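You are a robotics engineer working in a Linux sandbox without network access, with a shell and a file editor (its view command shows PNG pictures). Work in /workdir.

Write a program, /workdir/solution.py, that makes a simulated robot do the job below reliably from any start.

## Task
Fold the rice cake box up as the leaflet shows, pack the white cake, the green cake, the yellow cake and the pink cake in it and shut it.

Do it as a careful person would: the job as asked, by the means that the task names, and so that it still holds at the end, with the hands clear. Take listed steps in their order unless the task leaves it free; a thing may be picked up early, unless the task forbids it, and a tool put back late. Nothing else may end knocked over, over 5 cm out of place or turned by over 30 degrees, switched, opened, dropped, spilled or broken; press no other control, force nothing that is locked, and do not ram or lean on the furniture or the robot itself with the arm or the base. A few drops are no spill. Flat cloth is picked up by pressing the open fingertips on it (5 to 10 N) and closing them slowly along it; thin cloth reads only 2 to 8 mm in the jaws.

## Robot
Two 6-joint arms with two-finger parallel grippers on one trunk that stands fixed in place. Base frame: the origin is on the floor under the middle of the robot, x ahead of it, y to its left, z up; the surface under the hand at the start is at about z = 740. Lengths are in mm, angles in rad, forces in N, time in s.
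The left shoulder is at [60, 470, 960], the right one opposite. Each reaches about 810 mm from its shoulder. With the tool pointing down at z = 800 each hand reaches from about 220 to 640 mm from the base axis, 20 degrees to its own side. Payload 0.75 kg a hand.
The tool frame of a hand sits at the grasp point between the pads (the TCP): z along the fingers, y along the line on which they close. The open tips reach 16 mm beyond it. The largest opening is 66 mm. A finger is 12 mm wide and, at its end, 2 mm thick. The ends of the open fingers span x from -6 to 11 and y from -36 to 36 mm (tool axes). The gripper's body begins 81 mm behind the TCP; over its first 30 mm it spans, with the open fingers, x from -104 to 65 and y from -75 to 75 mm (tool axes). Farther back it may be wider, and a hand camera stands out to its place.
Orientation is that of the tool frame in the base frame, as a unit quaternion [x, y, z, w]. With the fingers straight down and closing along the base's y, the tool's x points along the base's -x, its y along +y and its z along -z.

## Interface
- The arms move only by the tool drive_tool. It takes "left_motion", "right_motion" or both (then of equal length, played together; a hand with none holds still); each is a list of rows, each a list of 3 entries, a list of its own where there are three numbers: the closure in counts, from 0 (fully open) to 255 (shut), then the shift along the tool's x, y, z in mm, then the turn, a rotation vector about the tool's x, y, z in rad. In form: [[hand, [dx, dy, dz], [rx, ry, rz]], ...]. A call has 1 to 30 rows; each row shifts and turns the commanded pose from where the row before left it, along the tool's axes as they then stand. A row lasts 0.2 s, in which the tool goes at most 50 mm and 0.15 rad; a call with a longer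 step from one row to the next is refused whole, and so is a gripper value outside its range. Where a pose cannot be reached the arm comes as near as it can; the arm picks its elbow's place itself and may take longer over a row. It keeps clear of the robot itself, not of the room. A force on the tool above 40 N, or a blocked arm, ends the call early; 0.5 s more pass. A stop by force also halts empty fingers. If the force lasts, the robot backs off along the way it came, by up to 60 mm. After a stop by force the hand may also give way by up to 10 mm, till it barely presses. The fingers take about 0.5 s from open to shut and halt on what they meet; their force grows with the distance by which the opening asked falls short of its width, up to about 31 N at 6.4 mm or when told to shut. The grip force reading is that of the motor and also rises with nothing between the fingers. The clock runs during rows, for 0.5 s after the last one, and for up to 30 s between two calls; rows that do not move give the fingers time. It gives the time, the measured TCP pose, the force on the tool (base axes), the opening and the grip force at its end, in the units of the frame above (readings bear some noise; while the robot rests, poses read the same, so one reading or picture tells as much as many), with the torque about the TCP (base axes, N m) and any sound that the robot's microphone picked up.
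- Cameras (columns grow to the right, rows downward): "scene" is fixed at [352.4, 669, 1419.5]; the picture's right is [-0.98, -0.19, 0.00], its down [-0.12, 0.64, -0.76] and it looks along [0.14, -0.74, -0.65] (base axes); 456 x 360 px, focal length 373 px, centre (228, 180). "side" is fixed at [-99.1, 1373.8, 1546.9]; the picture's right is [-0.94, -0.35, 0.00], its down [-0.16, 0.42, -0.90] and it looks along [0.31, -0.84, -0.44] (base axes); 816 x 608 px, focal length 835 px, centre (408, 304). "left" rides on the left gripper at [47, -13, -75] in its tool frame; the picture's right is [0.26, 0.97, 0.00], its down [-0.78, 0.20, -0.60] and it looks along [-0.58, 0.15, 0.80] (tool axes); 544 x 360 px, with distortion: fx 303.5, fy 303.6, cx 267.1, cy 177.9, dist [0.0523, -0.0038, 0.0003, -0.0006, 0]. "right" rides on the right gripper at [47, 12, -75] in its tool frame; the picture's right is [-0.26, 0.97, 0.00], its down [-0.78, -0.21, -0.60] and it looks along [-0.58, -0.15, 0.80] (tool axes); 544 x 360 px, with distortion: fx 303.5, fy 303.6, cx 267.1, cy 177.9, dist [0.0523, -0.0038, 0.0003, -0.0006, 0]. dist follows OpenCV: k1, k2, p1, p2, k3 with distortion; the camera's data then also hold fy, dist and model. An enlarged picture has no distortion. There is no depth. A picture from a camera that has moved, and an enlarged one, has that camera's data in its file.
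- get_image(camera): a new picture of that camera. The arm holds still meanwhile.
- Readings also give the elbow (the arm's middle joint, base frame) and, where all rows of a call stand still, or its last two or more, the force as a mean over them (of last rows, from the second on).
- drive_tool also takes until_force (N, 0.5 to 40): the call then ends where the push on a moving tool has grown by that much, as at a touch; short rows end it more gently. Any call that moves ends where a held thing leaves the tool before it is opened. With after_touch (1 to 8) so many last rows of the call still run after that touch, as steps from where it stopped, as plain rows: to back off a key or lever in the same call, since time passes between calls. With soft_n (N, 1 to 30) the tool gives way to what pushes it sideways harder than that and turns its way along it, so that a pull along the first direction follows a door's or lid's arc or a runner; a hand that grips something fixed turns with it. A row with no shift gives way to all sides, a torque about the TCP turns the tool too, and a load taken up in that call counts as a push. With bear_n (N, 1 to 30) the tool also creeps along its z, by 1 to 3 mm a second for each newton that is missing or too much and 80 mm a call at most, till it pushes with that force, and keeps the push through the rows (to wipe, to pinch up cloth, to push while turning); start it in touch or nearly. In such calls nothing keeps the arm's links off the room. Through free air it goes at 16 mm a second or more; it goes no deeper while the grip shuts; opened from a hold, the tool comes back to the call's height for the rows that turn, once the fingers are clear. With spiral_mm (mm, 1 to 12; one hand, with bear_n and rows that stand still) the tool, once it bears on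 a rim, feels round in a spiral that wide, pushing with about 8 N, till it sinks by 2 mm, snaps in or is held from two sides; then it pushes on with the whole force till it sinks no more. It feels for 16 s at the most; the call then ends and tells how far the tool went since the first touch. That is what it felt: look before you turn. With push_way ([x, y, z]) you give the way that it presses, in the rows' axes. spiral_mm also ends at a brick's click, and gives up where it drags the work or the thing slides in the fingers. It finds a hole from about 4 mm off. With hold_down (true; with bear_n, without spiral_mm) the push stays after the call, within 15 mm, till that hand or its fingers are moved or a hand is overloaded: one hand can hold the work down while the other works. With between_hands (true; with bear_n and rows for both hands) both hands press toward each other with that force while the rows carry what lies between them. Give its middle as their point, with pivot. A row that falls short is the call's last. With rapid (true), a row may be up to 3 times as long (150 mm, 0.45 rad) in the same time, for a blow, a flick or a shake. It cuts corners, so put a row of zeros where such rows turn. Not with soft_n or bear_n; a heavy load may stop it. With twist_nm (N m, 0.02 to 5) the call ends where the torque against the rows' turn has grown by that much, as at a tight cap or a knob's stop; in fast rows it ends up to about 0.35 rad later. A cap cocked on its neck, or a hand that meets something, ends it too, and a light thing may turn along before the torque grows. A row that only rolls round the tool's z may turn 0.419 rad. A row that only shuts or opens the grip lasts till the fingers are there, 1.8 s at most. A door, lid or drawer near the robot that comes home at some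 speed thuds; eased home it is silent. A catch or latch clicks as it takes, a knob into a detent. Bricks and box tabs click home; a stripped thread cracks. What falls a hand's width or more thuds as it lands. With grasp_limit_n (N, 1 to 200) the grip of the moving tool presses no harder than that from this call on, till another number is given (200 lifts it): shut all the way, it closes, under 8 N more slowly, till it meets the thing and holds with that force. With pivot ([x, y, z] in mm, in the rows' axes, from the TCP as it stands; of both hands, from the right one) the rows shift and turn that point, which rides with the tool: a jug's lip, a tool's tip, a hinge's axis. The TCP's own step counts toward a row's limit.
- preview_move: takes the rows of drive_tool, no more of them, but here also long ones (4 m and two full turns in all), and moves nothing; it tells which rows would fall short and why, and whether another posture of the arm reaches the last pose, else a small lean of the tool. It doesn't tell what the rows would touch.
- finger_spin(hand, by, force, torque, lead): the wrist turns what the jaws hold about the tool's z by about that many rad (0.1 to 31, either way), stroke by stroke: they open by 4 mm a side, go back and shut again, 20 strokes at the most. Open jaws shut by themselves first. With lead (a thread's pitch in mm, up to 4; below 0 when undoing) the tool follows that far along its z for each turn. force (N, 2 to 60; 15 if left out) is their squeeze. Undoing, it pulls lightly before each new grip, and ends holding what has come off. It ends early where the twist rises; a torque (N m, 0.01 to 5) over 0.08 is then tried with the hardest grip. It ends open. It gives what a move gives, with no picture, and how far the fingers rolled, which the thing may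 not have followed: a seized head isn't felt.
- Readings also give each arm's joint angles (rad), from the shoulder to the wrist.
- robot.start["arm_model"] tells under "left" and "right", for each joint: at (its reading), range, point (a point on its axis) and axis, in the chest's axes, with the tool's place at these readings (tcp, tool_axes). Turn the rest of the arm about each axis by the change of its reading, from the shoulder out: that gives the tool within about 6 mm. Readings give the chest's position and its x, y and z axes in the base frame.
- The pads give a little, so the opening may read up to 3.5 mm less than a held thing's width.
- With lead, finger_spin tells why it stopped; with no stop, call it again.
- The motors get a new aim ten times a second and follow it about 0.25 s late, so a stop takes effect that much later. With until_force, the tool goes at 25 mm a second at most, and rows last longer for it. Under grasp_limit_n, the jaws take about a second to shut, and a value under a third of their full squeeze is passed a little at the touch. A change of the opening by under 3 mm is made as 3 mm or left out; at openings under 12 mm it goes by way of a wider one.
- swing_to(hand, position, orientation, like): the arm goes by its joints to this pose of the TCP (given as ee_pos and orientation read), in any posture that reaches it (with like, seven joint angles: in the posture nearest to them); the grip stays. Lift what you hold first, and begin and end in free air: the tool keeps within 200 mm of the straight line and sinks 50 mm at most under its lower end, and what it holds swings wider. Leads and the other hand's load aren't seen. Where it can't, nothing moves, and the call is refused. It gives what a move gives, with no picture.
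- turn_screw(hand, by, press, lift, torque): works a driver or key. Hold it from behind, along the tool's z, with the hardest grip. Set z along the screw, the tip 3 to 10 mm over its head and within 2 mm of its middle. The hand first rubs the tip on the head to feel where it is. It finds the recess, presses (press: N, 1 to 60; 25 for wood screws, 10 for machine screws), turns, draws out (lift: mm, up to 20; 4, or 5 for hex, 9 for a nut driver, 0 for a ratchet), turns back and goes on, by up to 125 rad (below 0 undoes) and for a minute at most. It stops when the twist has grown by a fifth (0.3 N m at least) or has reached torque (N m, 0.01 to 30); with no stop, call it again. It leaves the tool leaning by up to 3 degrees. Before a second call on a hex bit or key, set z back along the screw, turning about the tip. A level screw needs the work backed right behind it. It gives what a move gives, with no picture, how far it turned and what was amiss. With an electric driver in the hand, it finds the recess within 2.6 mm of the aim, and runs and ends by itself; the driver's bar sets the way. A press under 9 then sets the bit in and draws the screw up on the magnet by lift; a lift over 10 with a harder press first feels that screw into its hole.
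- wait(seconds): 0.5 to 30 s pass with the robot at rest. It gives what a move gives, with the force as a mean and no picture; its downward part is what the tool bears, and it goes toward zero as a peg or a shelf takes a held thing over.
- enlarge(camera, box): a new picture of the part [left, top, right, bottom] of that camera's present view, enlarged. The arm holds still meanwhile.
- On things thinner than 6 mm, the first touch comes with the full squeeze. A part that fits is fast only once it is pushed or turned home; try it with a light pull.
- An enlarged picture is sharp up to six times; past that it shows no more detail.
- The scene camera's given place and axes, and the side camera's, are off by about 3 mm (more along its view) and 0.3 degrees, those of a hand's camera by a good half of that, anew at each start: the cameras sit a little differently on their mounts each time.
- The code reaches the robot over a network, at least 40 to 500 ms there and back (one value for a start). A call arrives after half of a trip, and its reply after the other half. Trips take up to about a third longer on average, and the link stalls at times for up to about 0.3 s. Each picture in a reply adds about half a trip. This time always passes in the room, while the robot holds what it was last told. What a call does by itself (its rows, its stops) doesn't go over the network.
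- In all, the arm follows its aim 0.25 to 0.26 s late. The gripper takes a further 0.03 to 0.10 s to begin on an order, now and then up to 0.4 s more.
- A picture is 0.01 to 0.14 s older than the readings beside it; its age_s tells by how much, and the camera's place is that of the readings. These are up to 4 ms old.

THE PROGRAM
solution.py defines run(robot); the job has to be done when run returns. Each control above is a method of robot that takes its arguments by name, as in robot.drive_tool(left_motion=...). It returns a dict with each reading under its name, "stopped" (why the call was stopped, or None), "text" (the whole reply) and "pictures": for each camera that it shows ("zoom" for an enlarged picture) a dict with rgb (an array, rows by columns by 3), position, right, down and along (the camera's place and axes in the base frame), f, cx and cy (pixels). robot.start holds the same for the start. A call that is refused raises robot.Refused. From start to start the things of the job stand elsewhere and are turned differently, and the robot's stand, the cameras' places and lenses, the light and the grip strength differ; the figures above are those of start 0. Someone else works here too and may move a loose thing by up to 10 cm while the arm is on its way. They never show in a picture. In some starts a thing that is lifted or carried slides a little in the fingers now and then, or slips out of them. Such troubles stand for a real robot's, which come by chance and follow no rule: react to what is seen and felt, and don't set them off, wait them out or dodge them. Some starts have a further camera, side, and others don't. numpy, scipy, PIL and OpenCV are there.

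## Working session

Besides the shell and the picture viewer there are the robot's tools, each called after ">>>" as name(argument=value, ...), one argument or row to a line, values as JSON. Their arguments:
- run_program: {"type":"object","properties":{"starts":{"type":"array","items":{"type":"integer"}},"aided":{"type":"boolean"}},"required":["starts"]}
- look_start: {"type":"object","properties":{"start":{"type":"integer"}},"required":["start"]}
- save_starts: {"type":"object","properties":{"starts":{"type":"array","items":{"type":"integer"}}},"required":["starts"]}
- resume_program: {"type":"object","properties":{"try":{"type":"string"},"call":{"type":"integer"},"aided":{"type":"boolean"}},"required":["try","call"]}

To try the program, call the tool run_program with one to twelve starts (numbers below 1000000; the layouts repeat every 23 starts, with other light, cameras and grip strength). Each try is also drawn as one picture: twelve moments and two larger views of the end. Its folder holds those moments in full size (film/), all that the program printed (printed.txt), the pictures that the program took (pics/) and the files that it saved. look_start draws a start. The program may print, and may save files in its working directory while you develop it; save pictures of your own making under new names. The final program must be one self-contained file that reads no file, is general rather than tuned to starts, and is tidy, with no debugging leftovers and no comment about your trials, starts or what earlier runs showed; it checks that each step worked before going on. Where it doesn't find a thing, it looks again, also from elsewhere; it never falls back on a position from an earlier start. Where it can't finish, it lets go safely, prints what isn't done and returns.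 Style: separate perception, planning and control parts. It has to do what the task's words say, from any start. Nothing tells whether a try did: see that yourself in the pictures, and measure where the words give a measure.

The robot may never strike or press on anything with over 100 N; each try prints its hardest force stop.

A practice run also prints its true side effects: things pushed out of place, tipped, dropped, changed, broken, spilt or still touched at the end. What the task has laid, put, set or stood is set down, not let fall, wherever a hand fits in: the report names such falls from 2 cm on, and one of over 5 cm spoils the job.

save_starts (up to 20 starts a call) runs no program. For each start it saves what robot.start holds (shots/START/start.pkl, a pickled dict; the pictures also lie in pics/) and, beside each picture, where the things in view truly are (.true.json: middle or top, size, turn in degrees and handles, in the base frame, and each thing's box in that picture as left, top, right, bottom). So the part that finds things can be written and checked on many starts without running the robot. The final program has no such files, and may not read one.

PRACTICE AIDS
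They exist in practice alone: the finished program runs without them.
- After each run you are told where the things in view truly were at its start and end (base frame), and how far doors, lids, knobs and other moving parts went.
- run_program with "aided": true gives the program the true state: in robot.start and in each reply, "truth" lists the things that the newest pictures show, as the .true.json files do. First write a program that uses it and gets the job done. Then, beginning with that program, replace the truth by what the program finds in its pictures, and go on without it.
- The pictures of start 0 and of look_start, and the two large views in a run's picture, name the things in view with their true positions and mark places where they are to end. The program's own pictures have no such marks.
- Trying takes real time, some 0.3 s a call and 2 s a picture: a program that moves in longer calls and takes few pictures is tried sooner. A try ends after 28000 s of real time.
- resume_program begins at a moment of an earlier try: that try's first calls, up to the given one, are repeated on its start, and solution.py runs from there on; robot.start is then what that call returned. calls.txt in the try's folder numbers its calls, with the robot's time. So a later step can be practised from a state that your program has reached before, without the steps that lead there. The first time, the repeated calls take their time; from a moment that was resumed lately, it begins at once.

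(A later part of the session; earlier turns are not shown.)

```bash
cd /workdir; cat src/p3_planning.py
```

```text
# ======================================================================================
# Planning: the ways to work the box, in its own frame
# ======================================================================================

Aim = namedtuple("Aim", "tip R gap load", defaults=(OPEN, np.zeros(6)))
Aim.__doc__ = "The middle between the fingertips, the tool's axes, the opening asked and the wrench to exert."


def pressing(force, at=np.zeros(3)):
    """The wrench of a downward force that acts this far from the middle between the fingertips."""
    return np.r_[-force * UP, np.cross(at, -force * UP)]


def carried(aim, T):
    R = T[:3, :3]
    return Aim(apply(T, aim.tip), R @ aim.R, aim.gap, np.r_[R @ aim.load[:3], R @ aim.load[3:]])


def shifted(aim, shift):
    return aim._replace(tip=aim.tip + shift)


def backed(aim, distance):
    return shifted(aim, -distance * aim.R[:, 2])


def flipped(R, flip):
    return R * vec(flip, flip, 1)


def aim_of(tool):
    return Aim(apply(tool, TIP), tool[:3, :3])


def tool_of(aim, flip=1):
    return frame(flipped(aim.R, flip), aim.tip - aim.R @ TIP)


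def ray(angle):
    """A direction in the u-z plane, counted from the front upwards."""
    return vec(-cosd(angle), sind(angle))


class Crease:
    """A spot on a panel's crease, the way from there to the panel's edge, and how far that is."""

    def __init__(self, panel, u, v, out, width):
        self.panel, self.hinge, self.out, self.width = panel, vec(u, v, CARD / 2), out, width

    def lift(self, angles):
        """How far the spot has risen with the panels that bear it."""
        parent = panel_frames(np.eye(4), angles)[NAMES.index(PANELS[self.panel].parent)]
        return max(0.0, apply(parent, self.hinge)[2] - CARD / 2)

    def ray(self, angle):
        return cosd(angle) * self.out + sind(angle) * UP

    def tool(self, lean):
        return axes(-self.ray(90 + lean), self.ray(lean))

    def pinch(self, angle, radius, gap):
        return Aim(self.hinge + radius * self.ray(angle), self.tool(angle - 90), gap)

    def way_in(self, angle):
        """Over the standing panel, close to its edge, and round it."""
        return [self.pinch(angle, radius, 42.0) for radius in (82, 59, 26)]


def creases():
    spots = {"front": Crease("front", -78.3, 10, -U, 49.3), "flap": Crease("flap", 283.5, 0, U, 40.8)}
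    for sign, word in ((1, "left"), (-1, "right")):
        side, ear, wing = word + " side", word + " back ear", word + " wing"
        spots[side] = Crease(side, 5, sign * 86.5, sign * V, 49.3)
        spots[ear] = Crease(ear, 78.2, sign * 108, U, 56.3)
        spots[ear + "'s root"] = Crease(side, 94, sign * 86.5, sign * V, 47.5)
        spots[wing] = Crease(wing, 221, sign * 82, sign * V, 41.6)
    return spots


CREASES = creases()


class Way:
    """One way of doing a task. keys holds some aims of each hand that it uses, from its approach on.

    It suits the box's headings within these bounds, and its work no nearer to the shoulder than this.
    """

    flips = bends = (1, -1)
    headings, nearest = (-np.inf, np.inf), 0.0
    keys = {}


class Straddle(Way):
    """One finger stands on the card beside a crease while the other raises the panel by its edge.

    A fingertip barely holds on an edge that lies on the table. That will do for an ear, whose raised
    edge then gives a hold on its side. The panels of a floating lid are hooked from below instead.
    """

    SPLAY, HOOK = 4.5, 14.0
    nearest = 300.0

    @classmethod
    def ways(cls, spot, angles):
        crease = CREASES[spot]
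        return [cls(hand, crease, angles[crease.panel], crease.lift(angles)) for hand in HANDS]

    def __init__(self, hand, crease, angle, lift):
        self.crease, self.angle, self.lift, width = crease, angle, lift, crease.width
        self.hooked = angle < 12 and lift > 5 and PANELS[crease.panel].parent == "lid"
        self.flat = angle < 9 and not self.hooked
        angle = self.HOOK if self.hooked else angle
        self.depth = min(16, 60 - width) if self.flat else min(width + 2, 61 - width * cosd(angle))
        self.span = self.depth + width * cosd(angle) - 7 * self.hooked
        self.edge = max(width * sind(angle), 4)
        self.level = -3.1 if angle < 30 else 0.0
        self.wide = np.clip(self.depth - 10, 0, 10) * crease.out
        stages = ((-self.HOOK if self.hooked else -4, 66), (12, 58), (25, 45), (38, 30))
        self.keys = {hand: [self.over(lift + max(62, self.edge + 28))] + [self.aim(*stage, OPEN) for stage in stages]}

    def aim(self, lean, span, gap, press=0.0, share=1.0):
        """The hand leaning about its standing finger, which takes the press as far as share says."""
        half = span / 2 * self.crease.ray(lean)
        stand = self.crease.hinge - self.depth * self.crease.out + CARD / 2 * UP
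        return Aim(stand + half, self.crease.tool(lean), gap, pressing(press, -(0.4 if lean < 0 else share) * half))

    def over(self, height):
        return shifted(self.aim(self.level, OPEN, OPEN), height * UP + self.wide)

    def hook(self, lean, span, height=1.0):
        """The hand leaning outward, with its outer fingertip this high above the table."""
        return shifted(self.aim(-lean, span, span), (height + span * sind(lean) - CARD) * UP - 2 * self.crease.out)

    def limit(self, lean):
        """The fold at which the panel's edge meets the standing finger."""
        face = lean + self.SPLAY
        sine = (self.depth * cosd(face) - CARD / 2 * sind(face) - 1.2) / self.crease.width
        return 90 + face + np.degrees(np.arcsin(np.clip(sine, -1, 1)))

    def gap_at(self, fold, lean):
        return (self.depth * sind(fold) + CARD / 2 * (1 + cosd(fold))) / sind(fold - lean)

    def fold_at(self, gap, lean):
        out, up = gap * cosd(lean) - self.depth, CARD / 2 + gap * sind(lean)
        by_tip = np.degrees(np.arctan2(up, out) + np.arcsin(min(1, CARD / 2 / np.hypot(out, up))))
        if by_tip > 90 + lean + self.SPLAY:
            return min(by_tip, self.limit(lean))
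        cosine = (gap - self.depth * cosd(lean)) / self.crease.width
        return lean + self.SPLAY + np.degrees(np.arccos(np.clip(cosine, -1, 1)))


def front_is_up(angles):
    """Whether the inner wall stands upright inside the front wall."""
    return angles["front"] > 80 and angles["front"] + angles["top"] + angles["inner"] > 255


def spring_back(fold):
    """Where a panel comes to rest after this fold."""
    return max(0.0, 0.61 * (fold - 17))


class EarRoll(Way):
    """The hand pinches an ear from above and rolls it round its crease."""

    @classmethod
    def ways(cls, name, angles):
        return [cls(hand, name, angles) for hand in HANDS]

    def __init__(self, hand, name, angles):
        ear, side = PANELS[name], 1 if name.startswith("left") else -1
        wall = panel_frames(np.eye(4), angles)[NAMES.index(ear.parent)]
        self.hinge = apply(wall, ear.pivot + side * 116.5 * V)
        self.up, self.out, self.inward = side * wall[:3, 1], np.sign(ear.pivot[0]) * wall[:3, 0], wall[:3, 2]
        self.angle = angles[name]
        self.keys = {hand: [self.aim(self.angle, 36.0, 48)] + [self.aim(a) for a in np.linspace(self.angle, 165, 5)]}

    def aim(self, angle, gap=0.0, height=0.0):
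        along, across = (cosd(a) * self.out + sind(a) * self.inward for a in (angle, angle + 90))
        return Aim(self.hinge + 45 * along + height * self.up, axes(-self.up, across), gap)


class FrontRoll(Way):
    """The left hand holds the box by its left wall while the right rolls the front wall up and over."""

    flips, headings = (1,), (15, 50)
    WALL = CREASES["left side"]
    FOOT, TOP, INNER = vec(-81.8, 1.5), vec(-81.8, 50.5), vec(-74.7, 50.5)

    @classmethod
    def ways(cls, angles):
        return [cls(angles["left side"])]

    def __init__(self, wall_angle):
        self.way_in = self.WALL.way_in(wall_angle)
        self.over = self.lifter((-198, 70))
        self.keys = {"left": self.way_in + [self.hold(0), self.hold(8)],
                     "right": [self.over, self.lifter((-190, 9)), self.raising(49), *self.curling()[3::4],
                               self.entering()[0], self.entering()[4], self.clamp(0), backed(self.clamp(-2), 70)]}

    def hold(self, tilt):
        """The left hand's aim with the front of the box raised by this angle."""
        return carried(self.WALL.pinch(90, 26, 0.0), about(turn(V, tilt), vec(81.5, 0, 0)))

    @staticmethod
    def jaws(point, lean, gap, finger, pitch, v):
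        """The right hand with the tip of its front (-1) or back (+1) finger at this point of the u-z plane."""
        across = vec(cosd(lean), 0, sind(lean))
        along = vec(sind(lean), 0, -cosd(lean)) * cosd(pitch) + V * sind(pitch)
        tip = vec(point[0], v, point[1] + 5.5 * sind(pitch))
        return Aim(tip - finger * gap / 2 * across, axes(along, -across), gap)

    def lifter(self, point, lean=10.0, gap=OPEN):
        return self.jaws(point, lean, gap, -1, 17, -42)

    def tucker(self, point, lean, gap, press=0.0):
        return self.jaws(point + vec(3, 0), lean, gap, 1, 21, -45)._replace(load=pressing(press))

    def raising(self, angle):
        """The edge of the three front panels rides on the front finger."""
        lean, gap = np.interp(angle, (31, 61), (10, 24)), np.interp(angle, (37, 61), (OPEN, 46))
        edge = self.FOOT + 105 * ray(angle) + CARD / 2 * ray(angle - 90)
        return self.lifter(edge - (30 - angle / 25) * ray(85.5 - lean), lean, gap)

    def curling(self):
        """The front finger goes round the three creases, one after the other."""
        points = [self.FOOT + 78 * ray(a) for a in (70, 78, 86, 94)]
        points += [self.TOP + r * ray(a) for a, r in ((120, 31), (135, 33), (150, 36), (165, 39))]
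        points += [self.INNER + r * ray(a) for a, r in ((180, 34), (195, 35), (205, 36))]
        return [self.lifter(point, 24, 46.0) for point in points]

    def leaving(self):
        points = (-42, 52), (-50, 68), (-75, 80), (-110, 76), (-145, 72), (-150, 115)
        return [self.lifter(point, 24, 46.0) for point in points]

    def entering(self):
        """The back finger pushes the curled panels over and comes to lie on the inner wall."""
        stages = (((-145, 118), 22, 50), ((-145, 72), 22, 50), ((-110, 74), 23, 56), ((-82, 77), 25, 60),
                  ((-58, 75), 25, 60), ((-44, 64), 25, 62))
        return [self.tucker(*stage) for stage in stages] + [self.tucking(180, 22, 0, slack=7)]

    def tucking(self, angle, lean, press, slack=2):
        """The back finger on the inner wall at this angle, the front finger just outside the front wall."""
        point = self.INNER + 39 * ray(angle) + CARD / 2 * ray(angle - 90)
        return self.tucker(point, lean, (point[0] + 83.3 + slack) / cosd(lean), press)

    def clamp(self, lean, press=0.0):
        return self.tucker((-70, 15), lean, 13.0, press)._replace(gap=0.0)


class TipBack(Way):
    """A hand takes the front wall and tips the empty box onto its back, which creases the back wall."""

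    WALL = CREASES["front"]

    @classmethod
    def ways(cls, angles):
        return [cls(hand) for hand in HANDS]

    def __init__(self, hand):
        self.way_in = self.WALL.way_in(90)
        self.keys = {hand: self.way_in + [self.aim(angle) for angle in (25, 50, 75, 97)]}

    def aim(self, angle, press=0.0):
        tipped = about(turn(V, max(angle - 92, 0)), vec(130.7, 0, 0)) @ about(turn(V, min(angle, 92)), vec(81.5, 0, 1.5))
        return carried(self.WALL.pinch(90, 26, 0.0), tipped)._replace(load=pressing(press))


class Slide(Way):
    """A hand moves the box along a route: by a wall, or else by pressing the base, which does not turn it."""

    @staticmethod
    def walls(angles):
        if front_is_up(angles):
            return ["front"]
        return [wall for wall in ("left side", "right side") if angles[wall] >= 70]

    @classmethod
    def ways(cls, moves, angles):
        return [cls(hand, wall, angles, moves) for hand in HANDS for wall in cls.walls(angles) or [None]]

    def __init__(self, hand, wall, angles, moves):
        self.wall, on_base = wall, Aim(vec(10, 0, CARD), axes(-UP, V))
        self.way_in = CREASES[wall].way_in(angles[wall]) if wall else [shifted(on_base, z * UP) for z in (80, 12, 0)]
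        self.keys = {hand: self.way_in + [carried(self.way_in[-1], move) for move in moves]
                     + [carried(self.way_in[0], moves[-1])]}


GRIP_HEIGHT = 13.0
SLOTS = {"white": (36, 33.5), "green": (-21, 33.5), "yellow": (36, -33.5), "pink": (-21, -33.5)}


def cake_grip(centre, yaw, pitch):
    """Open jaws round a cake whose underside has this middle, leaning forward by pitch."""
    ahead = vec(cosd(yaw), sind(yaw), 0)
    return Aim(centre + GRIP_HEIGHT * UP, axes(ahead * sind(pitch) - UP * cosd(pitch), np.cross(UP, ahead)))


class Pick(Way):
    """The right hand takes a cake by two opposite faces; the aims are in the cake's frame."""

    flips = bends = (1,)

    def __init__(self, yaw, pitch):
        self.pitch, self.grip = pitch, cake_grip(np.zeros(3), yaw, pitch)
        self.keys = {"right": [backed(self.grip, 70), self.grip, shifted(self.grip, 50 * UP)]}


class Place(Way):
    """The right hand sets cakes into their slots."""

    flips = bends = (1,)
    PITCHES = 13, 20, 27, 34, 41

    @classmethod
    def ways(cls, names, angles):
        return [cls(names, pitch) for pitch in cls.PITCHES[1:-1]]

    def __init__(self, names, pitch):
        self.pitch = pitch
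        self.keys = {"right": [self.aim(name, height) for name in names for height in (66, 0)]}

    def aim(self, name, height, gap=0.0):
        return cake_grip(vec(*SLOTS[name], CARD + height), 0, self.pitch)._replace(gap=gap)


class Closing(Way):
    """The left hand folds the lid forward from behind; the right stops the box, then tucks the flap in."""

    flips, headings = (1,), (45, 75)
    PITCH = 50.0

    @classmethod
    def ways(cls, angles):
        return [cls(angles["back"], angles["lid"])]

    def __init__(self, back, lid):
        self.back, self.lid = back, lid
        start = self.corner(back, lid)
        self.over, self.behind = self.pusher(start + vec(40, 90)), self.pusher(start + vec(28, 0))
        self.keys = {
            "left": [self.over, self.behind, self.raising()[-2], self.on_lid(70, 22, 44), self.on_lid(90, 84, 50),
                     self.away()[-1]],
            "right": [self.tucker(point) for point in ((-110, 100), (-87, 36), (-80, 125), (-50, 55), (-120, 150))],
        }

    @staticmethod
    def lid_point(back, lid, radius, off=CARD / 2):
        """The point of the lid's outer face at this distance from its crease, in the u-z plane."""
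        turned = 180 - back - lid
        return vec(81.5, CARD / 2) + 49.2 * ray(180 - back) + radius * ray(turned) + off * ray(turned + 90)

    def flap_point(self, lid, flap, radius):
        turned = 90 - lid - flap
        return self.lid_point(90, lid, 152.8, 0) + radius * ray(turned) + CARD / 2 * ray(turned + 90)

    def corner(self, back, lid=0.0):
        """Where the upper finger's tip is while the finger's back bears the lid's far crease."""
        return self.lid_point(back, lid, 152.8) - 28 * ray(180 - self.PITCH - 24)

    def pusher(self, point, press=0.0):
        """The open left hand with the tip of its upper finger at this point of the u-z plane."""
        across = vec(-sind(self.PITCH), 0, cosd(self.PITCH))
        along = vec(-cosd(self.PITCH), 0, -sind(self.PITCH)) * cosd(25) - V * sind(25)
        return Aim(vec(point[0], 0, point[1]) - OPEN / 2 * across, axes(along, -across), OPEN, pressing(press))

    @staticmethod
    def tucker(point, press=0.0):
        return Aim(vec(point[0], 0, point[1]), axes(vec(cosd(30), 0, -sind(30)), V), OPEN, pressing(press))

    def on_lid(self, back, lid, radius, press=0.0):
        return self.pusher(self.lid_point(back, lid, radius), press)

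    def raising(self):
        stages = np.linspace((self.back, self.lid), (75, 0), 5)
        return [self.pusher(self.corner(*stage)) for stage in stages] + [self.on_lid(68, 22, 120)]

    def away(self):
        return [self.pusher(self.lid_point(90, 84, 50) + shift) for shift in ((25, 25), (100, 120))]


# ======================================================================================
# Planning: postures, room to work in, and free moves
# ======================================================================================

Posture = namedtuple("Posture", "flip bend")
Plan = namedtuple("Plan", "margin index way postures")
TYPICAL = {**dict.fromkeys(HINGES, 0.0), "left side": 80, "right side": 80, "left wing": 60, "right wing": 60,
           "flap": 25, "back": 8}
FINGERTIP_BALLS = np.array([(0, y, 12, 4) for y in (-34, 0, 34)], float)
CAKE_BALLS = np.array([(x, y, 14, 16) for x in (-12, 12) for y in (-12, 12)], float)


def viewpoint(mount, eye, target):
    """The aim at which a hand's camera is at eye and looks at target."""
    along = unit(target - eye)
    right = unit(np.cross(along, UP))
    return aim_of(frame(np.column_stack([right, np.cross(along, right), along]), eye) @ inverse(mount))


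def ball_centres(tcp, R, balls):
    return tcp[..., None, :] + balls[:, :3] @ np.swapaxes(R, -1, -2)


class Planner:
    """Judges aims by their margin: the least of the reach, joint travel and clearance to spare."""

    ENOUGH, COMFORT, AMPLE = 6.0, 10.0, 22.0
    GRID, HEADINGS = vec(14, 14, 6), (-30, 85)

    def __init__(self, tracker, room):
        self.tracker, self.room = tracker, room

    def reach(self, hand, aims, frames, posture):
        """The margin of these aims in each of the frames, and the joint angles in degrees."""
        arm, R = self.tracker.arms[hand], frames[:, None, :3, :3]
        tools = np.array([tool_of(aim, posture.flip) for aim in aims])
        tcp, R = (R @ tools[:, :3, 3:])[..., 0] + frames[:, None, :3, 3], R @ tools[:, :3, :3]
        q, spare, forearm = arm.solve(tcp, R, posture.bend)
        q = np.degrees(np.unwrap(wrap(q - self.tracker.state[Tracker.OFFSET[hand]]), axis=1))
        low, high = np.degrees(arm.limits.T)
        travel = (np.minimum(q - low, high - q) - vec(4, 2, 4, 6, 5, 6)) * vec(2, 3, 2, 2, 2, 2)
        margin = np.minimum.reduce([travel.min(axis=2), 2 * (spare - 3), 2 * (np.abs(q[..., 4]) - 11)]).min(axis=1)
        near = margin > -10
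        balls = ball_centres(tcp[near], R[near], HAND_BALLS)
        clear = self.room.clearance(balls) - HAND_BALLS[:, 3]
        clear[..., 4:] = np.minimum(clear[..., 4:], balls[..., 4:, 2] - TABLE - HAND_BALLS[4:, 3])
        clear = np.minimum(clear, np.linalg.norm(balls[..., :2] - arm.shoulder[:2], axis=-1) - 135)
        clear = np.minimum(clear.min(axis=2), self.room.clearance(forearm[near]) - 40).min(axis=1, initial=self.AMPLE)
        margin[near] = np.minimum(margin[near], clear)
        return margin, q

    def suits(self, way, frames):
        """The margin to the way's own bounds, and to the two wrists crossing each other."""
        heading = np.degrees(np.arctan2(frames[:, 1, 0], frames[:, 0, 0]))
        spare = [2 * (heading - way.headings[0]), 2 * (way.headings[1] - heading)]
        for hand, aims in way.keys.items():
            work = frames[:, :2, :3] @ aims[1].tip + frames[:, :2, 3]
            spare.append((np.linalg.norm(work - self.tracker.arms[hand].shoulder[:2], axis=1) - way.nearest) / 2)
        if len(way.keys) == 2:
            left, right = ([backed(aim, 216).tip for aim in way.keys[hand]] @ frames[:, 1, :3].T for hand in HANDS)
            spare.append(left.min(axis=0) - right.max(axis=0) - 37)
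        return np.min(spare, axis=0) + self.ENOUGH

    def leeway(self, frames):
        """The margin of the box itself, as it is now folded, to the things round it."""
        outline = edge_points(panel_frames(np.eye(4), self.tracker.angles))[::4]
        points = outline @ np.swapaxes(frames[:, :3, :3], 1, 2) + frames[:, None, :3, 3]
        return self.room.clearance(points).min(axis=1) - 8

    def margins(self, ways, frames):
        """The margin of the best way in each of the frames."""
        def best(way, hand, part):
            return np.max([self.reach(hand, way.keys[hand], part, Posture(flip, bend))[0]
                           for flip in way.flips for bend in way.bends], axis=0)

        return np.concatenate([
            np.max([np.min([best(way, hand, part) for hand in way.keys] + [self.suits(way, part)], axis=0)
                    for way in ways], axis=0)
            for part in np.array_split(frames, len(frames) // 2000 + 1)])

    def choose(self, ways, T):
        """The best of the ways in this frame, with a posture for each of its hands."""
        plans = []
        for index, way in enumerate(ways):
            margin, strain, postures = self.suits(way, T[None])[0], 0.0, {}
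            for hand, aims in way.keys.items():
                options = []
                for posture in itertools.starmap(Posture, itertools.product(way.flips, way.bends)):
                    spare, q = self.reach(hand, aims, T[None], posture)
                    cost = np.abs(q[0]).mean(axis=0) @ vec(0, 0, 0, 0.02, 0, 0.01) + 4 * (posture.bend < 0)
                    options.append((spare[0] - cost, spare[0], cost, posture))
                _, spare, cost, postures[hand] = max(options)
                margin, strain = min(margin, spare), strain + cost
            plans.append((margin - strain, Plan(margin, index, way, postures)))
        return max(plans, key=lambda plan: plan[0])[1]

    def free_places(self):
        """A grid of places round the present one, the steps that it takes to slide the box to each, and its leeway."""
        here = place_of(self.tracker.box)
        places = here + self.GRID * (np.moveaxis(np.indices((47, 47, 51)), 0, -1) - (23, 23, 25))
        shoulders = np.array([arm.shoulder[:2] for arm in self.tracker.arms.values()])
        stretch = np.linalg.norm(places[..., None, :2] - shoulders, axis=-1).min(axis=-1)
        balance = places[..., 0] + np.minimum(0, 80 * cosd(places[..., 2]))
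        start = 23, 23, 25
        free = (stretch <= max(560, stretch[start])) & (balance >= min(250, balance[start]))
        low, high = self.HEADINGS if Slide.walls(self.tracker.angles) else (here[2], here[2])
        free &= (places[..., 2] >= min(low, here[2])) & (places[..., 2] <= max(high, here[2]))
        leeway = np.zeros(free.shape)
        for k in range(free.shape[2]):
            leeway[:, :, k][free[:, :, k]] = self.leeway(on_table(*places[:, :, k][free[:, :, k]].T))
        free &= leeway >= min(4, leeway[start] - 1)
        steps, front = np.full(free.shape, np.inf), np.zeros(free.shape, bool)
        front[start] = True
        for count in itertools.count():
            steps[front] = count
            front = ndimage.maximum_filter(front, 3) & free & np.isinf(steps)
            if not front.any():
                return places, steps, leeway

    def route(self, agenda):
        """Places to slide the box through, to where the first task and as many as may be of the next can be done."""
        places, steps, leeway = self.free_places()
        cells = np.argwhere(np.isfinite(steps))
        frames, leeway = on_table(*places[tuple(cells.T)].T), leeway[tuple(cells.T)]
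        score, open_to = -0.6 * steps[tuple(cells.T)], np.arange(len(cells))
        for count, ways in enumerate(agenda):
            margin = np.minimum(self.margins(ways, frames[open_to]), leeway[open_to])
            good = margin >= (self.COMFORT if count else min(self.COMFORT, margin.max() - 2))
            open_to = open_to[good]
            score[open_to] += (8 + np.minimum(margin[good], 18)) * 0.85 ** count if count else 1000 + 2 * margin[good]
            if not good.any():
                break
        goal, start = cells[score.argmax()], np.argwhere(steps == 0)[0]
        path, length = [goal], int(steps[tuple(goal)])
        for count in range(length - 1, -1, -1):
            options = np.argwhere(steps == count)
            options = options[np.abs(options - path[-1]).max(axis=1) <= 1]
            path.append(options[np.linalg.norm(options - start - (goal - start) * count / length, axis=1).argmin()])
        route = places[tuple(np.array(path[::-1]).T)]
        route[1:-1] = (route[:-2] + route[1:-1] + route[2:]) / 3
        return route

    def passage(self, hand, start, goal, laden):
        """Tool frames from one set of joint readings to another, raised over whatever lies between."""
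        count = int(np.abs(goal - start).max() / 0.08) + 2
        tools = np.array([self.tracker.tool(hand, q) for q in np.linspace(start, goal, count)])
        balls = np.vstack([HAND_BALLS, CAKE_BALLS if laden else FINGERTIP_BALLS])
        lifts = np.arange(0, 200, 6.0)
        points = ball_centres(tools[:, :3, 3], tools[:, :3, :3], balls) + lifts[:, None, None, None] * UP
        box = cKDTree(face_points(self.tracker.frames)).query(points, distance_upper_bound=60)[0]
        clear = (np.minimum.reduce([box, self.room.clearance(points), points[..., 2] - TABLE]) - balls[:, 3]).min(axis=2)
        blocked = clear < np.minimum(12, clear.max(axis=0) - 1)
        raised = tools.copy()
        raised[:, 2, 3] += ndimage.maximum_filter1d(((lifts + 6)[:, None] * blocked).max(axis=0), 3)
        return [*raised, tools[-1]]

    def tour(self, hand, mount, start, count):
        """High views of the blank from postures that differ as much as may be."""
        arm, side, views = self.tracker.arms[hand], 1 if hand == "left" else -1, []
        for u, azimuth, elevation, distance in itertools.product((-80, 50, 180), range(-60, 61, 30), (42, 60, 78), (290, 370)):
            target = apply(self.tracker.box, u * U)
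            ahead = turn(UP, azimuth) @ unit((target - arm.shoulder) * vec(1, 1, 0))
            aim = viewpoint(mount, target + distance * (sind(elevation) * UP - cosd(elevation) * ahead), target)
            margin, q = self.reach(hand, [aim], np.eye(4)[None], Posture(1, 1))
            x, y, z = aim.tip
            if margin[0] > 14 and z > TABLE + 150 and 260 < x < 480 and side * (y - 90) > -90 and y < 430:
                views.append((np.radians(q[0, 0]), aim))
        postures, chosen = [start], []
        while views and len(chosen) < count:
            novelty = [min(np.linalg.norm((q - seen) * vec(2, 2, 2, 1, 1, 0.6)) for seen in postures) for q, _ in views]
            q, aim = views.pop(int(np.argmax(novelty)))
            postures.append(q)
            chosen.append(aim)
        return chosen
```

```bash
cd /workdir; cat src/p4_control.py
```

```text
# ======================================================================================
# Control
# ======================================================================================

STIFFNESS = vec(43, 265, 227, 10, 37, 10) * 1000
FRICTION = vec(5, 11, 10, 4, 3, 6) / 1000
FULL_SQUEEZE = 200
Servo = namedtuple("Servo", "q lead command gap load")


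class Stopped(Exception):
    """A move that ended early."""


class Link:
    """The robot's controls and its latest readings."""

    def __init__(self, robot):
        self.robot, self.reading, self.clicks = robot, robot.start, 0

    def call(self, name, **arguments):
        reply = getattr(self.robot, name)(**arguments)
        if "left_ee_pos" in reply:
            self.reading = reply
        self.clicks += sum(line.count("click") for line in reply["text"].splitlines() if line.startswith("heard"))
        return reply

    def joints(self, hand):
        return np.array(self.reading[hand + "_joint angles"])[JOINTS]

    def pose(self, hand):
        return frame(Rotation.from_quat(self.reading[hand + "_orientation"]).as_matrix(), self.reading[hand + "_ee_pos"])


def capped(v, length):
    return v * min(1, length / (np.linalg.norm(v) + 1e-9))


def between(a, b, share):
    R = a.R @ rotation(rotvec_of(a.R.T @ b.R) * share)
    return Aim(a.tip + (b.tip - a.tip) * share, R, a.gap + (b.gap - a.gap) * share, a.load + (b.load - a.load) * share)


class Hand:
    """One arm. Its aims are given in the frame of its work and hold for where the tool truly is.

    The joints are soft, so the command leads the aim by the joints' friction, their sag, and as
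    much as they yield under the load that the aim asks for.
    """

    def __init__(self, name, link, tracker):
        self.name, self.link, self.tracker, self.arm = name, link, tracker, tracker.arms[name]
        self.frame, self.flip, self.sag = np.eye(4), 1, np.zeros(6)
        self.servo = self.at_rest(OPEN)

    def at_rest(self, gap):
        """The servo after a stop, when the measured pose has become the commanded one."""
        return Servo(self.link.joints(self.name), np.zeros(6), self.link.pose(self.name), gap, np.zeros(6))

    @property
    def gap(self):
        return self.link.reading[self.name + "_finger_gap"]

    @property
    def squeeze(self):
        return self.link.reading[self.name + "_grip_force"]

    @property
    def force(self):
        return np.array(self.link.reading[self.name + "_wrist_force"])

    @property
    def tool(self):
        return self.tracker.tool(self.name, self.link.joints(self.name))

    def in_work(self, tool, gap, load=np.zeros(6)):
        return carried(Aim(apply(tool, TIP), flipped(tool[:3, :3], self.flip), gap, load), inverse(self.frame))

    @property
    def aim(self):
        return self.in_work(self.tracker.tool(self.name, self.servo.q), self.servo.gap, self.servo.load)

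    def readings(self, aim, bend=None):
        tool = self.frame @ tool_of(aim, self.flip)
        return self.tracker.readings(self.name, tool, bend or (1 if self.servo.q[4] >= 0 else -1))

    def rows_for(self, a, b, step, spin, ramp):
        """How many rows it takes from one aim to the next."""
        joints = np.abs(self.readings(b) - self.readings(a)).max()
        return int(np.ceil(max(np.linalg.norm(b.tip - a.tip) / step, np.linalg.norm(rotvec_of(a.R.T @ b.R)) / spin,
                               np.linalg.norm((b.load - a.load)[:3]) / ramp, min(8, joints / 0.22), 1) - 1e-3))

    def row(self, servo, aim, steady):
        """The row that takes the servo on to this aim, and the servo after it."""
        q, load = self.readings(aim), carried(aim, self.frame).load
        lead = servo.lead if steady else np.clip(servo.lead + 3 * (q - servo.q), -FRICTION, FRICTION)
        tool, points, directions = self.arm.chain(q + self.tracker.state[Tracker.OFFSET[self.name]])
        torque = np.cross(directions, apply(tool, TIP) - points) @ load[:3] + directions @ load[3:]
        move = inverse(servo.command) @ self.arm.forward(q + lead - self.sag + torque / STIFFNESS)
        shift, spin = capped(move[:3, 3], 49.5), capped(rotvec_of(move[:3, :3]), 0.149)
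        closure = int(round(np.clip(255 * (1 - aim.gap / OPEN), 0, 255)))
        return ([closure, shift.tolist(), spin.tolist()],
                Servo(q, lead, servo.command @ frame(rotation(spin), shift), aim.gap, load))

    def go(self, *aims, **options):
        drive({self: aims}, **options)

    def ask(self, gap):
        """Makes the next move ask for this opening from its first row on."""
        self.servo = self.servo._replace(gap=gap)

    def grip(self, gap, rows=3, **options):
        self.ask(gap)
        self.go(self.aim, hold=rows - 1, **options)

    def pinch(self, way_in):
        """Comes down round a standing panel and takes it."""
        self.go(way_in[-2], learn=0.8)
        self.go(way_in[-1], step=15, learn=0.6)
        self.grip(0.0, grasp_limit_n=FULL_SQUEEZE)

    def release(self, gap=40.0, distance=60.0):
        """Stops pressing, lets go, and draws the fingers back along themselves."""
        self.servo = self.servo._replace(load=np.zeros(6))
        self.grip(max(gap, self.servo.gap), 2)
        self.go(backed(self.aim, distance), learn=0.6, grasp_limit_n=FULL_SQUEEZE)

    def drag(self, path):
        """Bears on the card under the fingertips and takes it along the path."""
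        pulls = 3.5 * unit(np.diff([aim.tip for aim in path], axis=0))
        self.go(*path[:1] * 7, *[aim._replace(load=np.r_[pull, 0, 0, 0]) for aim, pull in zip(path[1:], pulls)],
                step=21, ramp=8, hold=1, bear_n=8)
        self.servo = self.at_rest(self.servo.gap)

    def swing(self, q):
        tool = self.arm.forward(q)
        self.link.call("swing_to", hand=self.name, position=tool[:3, 3].tolist(), like=np.insert(q, 2, 0).tolist(),
                       orientation=Rotation.from_matrix(tool[:3, :3]).as_quat().tolist())
        self.servo = self.at_rest(self.servo.gap)


def subdivide(paths, step, spin, ramp):
    """The paths in rows of equal count, no row going or turning or pressing on by more than is given."""
    rows, last = {hand: [] for hand in paths}, {hand: hand.aim for hand in paths}
    for aims in zip(*paths.values()):
        aims = dict(zip(paths, aims))
        count = max(hand.rows_for(last[hand], aim, step, spin, ramp) for hand, aim in aims.items())
        for hand, aim in aims.items():
            rows[hand] += [between(last[hand], aim, (i + 1) / count) for i in range(count)]
        last = aims
    return rows


def drive(paths, step=30.0, spin=0.12, ramp=2.5, hold=0, learn=0.0, steady=False, laden=False, **options):
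    """Takes one hand or both through their aims; raises Stopped where they are kept from it.

    learn is the share of the joints' final error that counts as sag from then on. The card leaving
    the fingers ends the move only if it is laden.
    """
    pending = {hand: aims + aims[-1:] * hold for hand, aims in subdivide(paths, step, spin, ramp).items()}
    link = next(iter(paths)).link
    while all(pending.values()):
        motions = {}
        for hand, aims in pending.items():
            rows = motions[hand.name + "_motion"] = []
            for aim in aims[:30]:
                row, hand.servo = hand.row(hand.servo, aim, steady)
                rows.append(row)
        reply = link.call("drive_tool", **motions, **options)
        done, stop = len(rows), reply["stopped"] or ("out of reach" if "out of reach" in reply["text"] else None)
        if stop:
            for hand in paths:
                hand.servo = hand.at_rest(hand.servo.gap if "held thing left" in stop else min(hand.gap, hand.servo.gap))
            row = re.search(r"row (\d+)", stop)
            if laden or "held thing left" not in stop or not row:
                raise Stopped(stop)
            done = max(int(row.group(1)) - 1, 1)
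        pending = {hand: aims[done:] for hand, aims in pending.items()}
    for hand in paths:
        hand.sag = np.clip(hand.sag + learn * (link.joints(hand.name) - hand.servo.q), -0.08, 0.08)


class Stroke:
    """Plays a Straddle. The squeeze is kept up by asking for a narrower opening at every push."""

    NARROWER = 3.3

    def __init__(self, hand, way, ease):
        self.hand, self.way, self.lean, self.ask = hand, way, way.level, OPEN
        self.press = max(12.0, (23.0 if way.angle < 45 else 16.0) - ease)

    def seat(self):
        hand, way = self.hand, self.way
        if way.hooked:
            span = way.span
            hand.go(shifted(way.hook(way.HOOK, OPEN, way.lift + 10), way.wide), learn=0.8)
            hand.go(shifted(way.hook(way.HOOK, OPEN, 5), way.wide), step=12, learn=0.8)
            hand.go(shifted(way.hook(way.HOOK, OPEN), way.wide / 2), way.hook(way.HOOK, span + 6), step=4, hold=1)
            hand.ask(span)
            hand.go(*[way.hook(lean, span + more)._replace(gap=span) for lean, more in ((10, 4), (7, 1), (3, 0))],
                    step=4, grasp_limit_n=7)
        else:
            span = OPEN
            hand.go(way.over(way.lift + way.edge + 10), learn=0.8)
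            hand.go(way.over(max(way.edge - 12, 8)), shifted(way.aim(way.level, span, span), 8 * UP), step=15, learn=0.8)
        hand.go(way.aim(way.level, span, span), way.aim(way.level, span, span, self.press), step=4, ramp=5)

    def push(self, lean, span, ask, squeeze, press=None, share=1.0, wait=1, **options):
        self.lean, self.ask = lean, ask
        self.hand.ask(ask)
        aim = self.way.aim(lean, span, ask, press or self.press, share)
        self.hand.go(*[self.hand.aim] * wait, aim, spin=0.149, ramp=12, grasp_limit_n=squeeze, **options)

    def ease_off(self, most):
        self.press += np.clip(most - self.hand.force[2], -6, 0)

    def pry(self):
        """Lifts the edge of a panel that lies on the table; gives the fold reached."""
        hand, span = self.hand, self.way.span
        self.ask = span - 5
        for count, lean in enumerate((-4, -3, -2.2, -1.5)):
            self.push(lean, span + 1, self.ask - self.NARROWER, 7, wait=0, hold=2 if count else 4, steady=True)
            if hand.gap < span + 1.5:
                break
        for count, lean in enumerate((12, 22, 30, 38)):
            self.ease_off(27)
            gap, press = hand.gap, min(self.press, np.interp(lean, (15, 36), (23, 18)))
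            self.push(lean, gap - 0.7, self.ask - self.NARROWER, 7, press, wait=2 if count else 0)
            if hand.squeeze < 1.5 and hand.gap < gap - 3.5:
                return lean + 4.0
        return 50.0

    def fold(self, target):
        """Folds a raised panel over towards the standing finger; gives the fold reached."""
        hand, way = self.hand, self.way
        most = next((lean for lean in range(26, 38) if way.limit(lean) >= target + 6), 38)
        goal = way.gap_at(min(target, way.limit(most)), most)
        self.push(way.level, way.span - (3 if way.angle > 40 else 0), way.span - 7, 7, wait=0, hold=3)
        first, stalls = hand.gap, 0
        for _ in range(14):
            gap = hand.gap
            slack, ask = gap - self.ask < 2.5, max(goal - 1.5, min(self.ask - self.NARROWER, gap - 9))
            self.ease_off(22)
            self.push(min(most, self.lean + 9), ask if slack else gap - 2, ask, 7 if gap > first - 16 else 13)
            stalls = stalls + 1 if self.lean >= most and gap - hand.gap < 1.5 else 0
            if self.lean >= most and (hand.gap < goal + 0.5 or stalls >= 2):
                break
        if way.depth > 36 and 115 < way.fold_at(hand.gap, self.lean) < target - 6:
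            self.bear_down(target)
        return way.fold_at(hand.gap, self.lean)

    def bear_down(self, target):
        """Rolls the load from the standing finger over to the one that lies on the panel."""
        hand, way = self.hand, self.way
        for lean, share in zip(np.linspace(self.lean, 20, 4)[1:], (0.2, -0.5, -1.0)):
            self.push(lean, hand.gap - 1, max(way.gap_at(target, 20) - 2, hand.gap - 7), 13, 22.0, share, hold=1)

    def leave(self):
        hand, way, gap = self.hand, self.way, self.hand.gap
        hand.ask(gap)
        hand.go(shifted(way.aim(self.lean, gap, gap + 4), 3 * UP), spin=0.149, ramp=20)
        path = []
        for k in np.linspace(0, 1, 6)[1:]:
            opening = gap + 4 + (OPEN - 4 - gap) * min(1, 1.2 * k)
            path.append(shifted(way.aim(self.lean * (1 - k), gap + (OPEN - gap) * k, opening), 5 * UP))
        hand.go(*path, way.over(way.lift + way.crease.width + 24), spin=0.149, grasp_limit_n=FULL_SQUEEZE)
```

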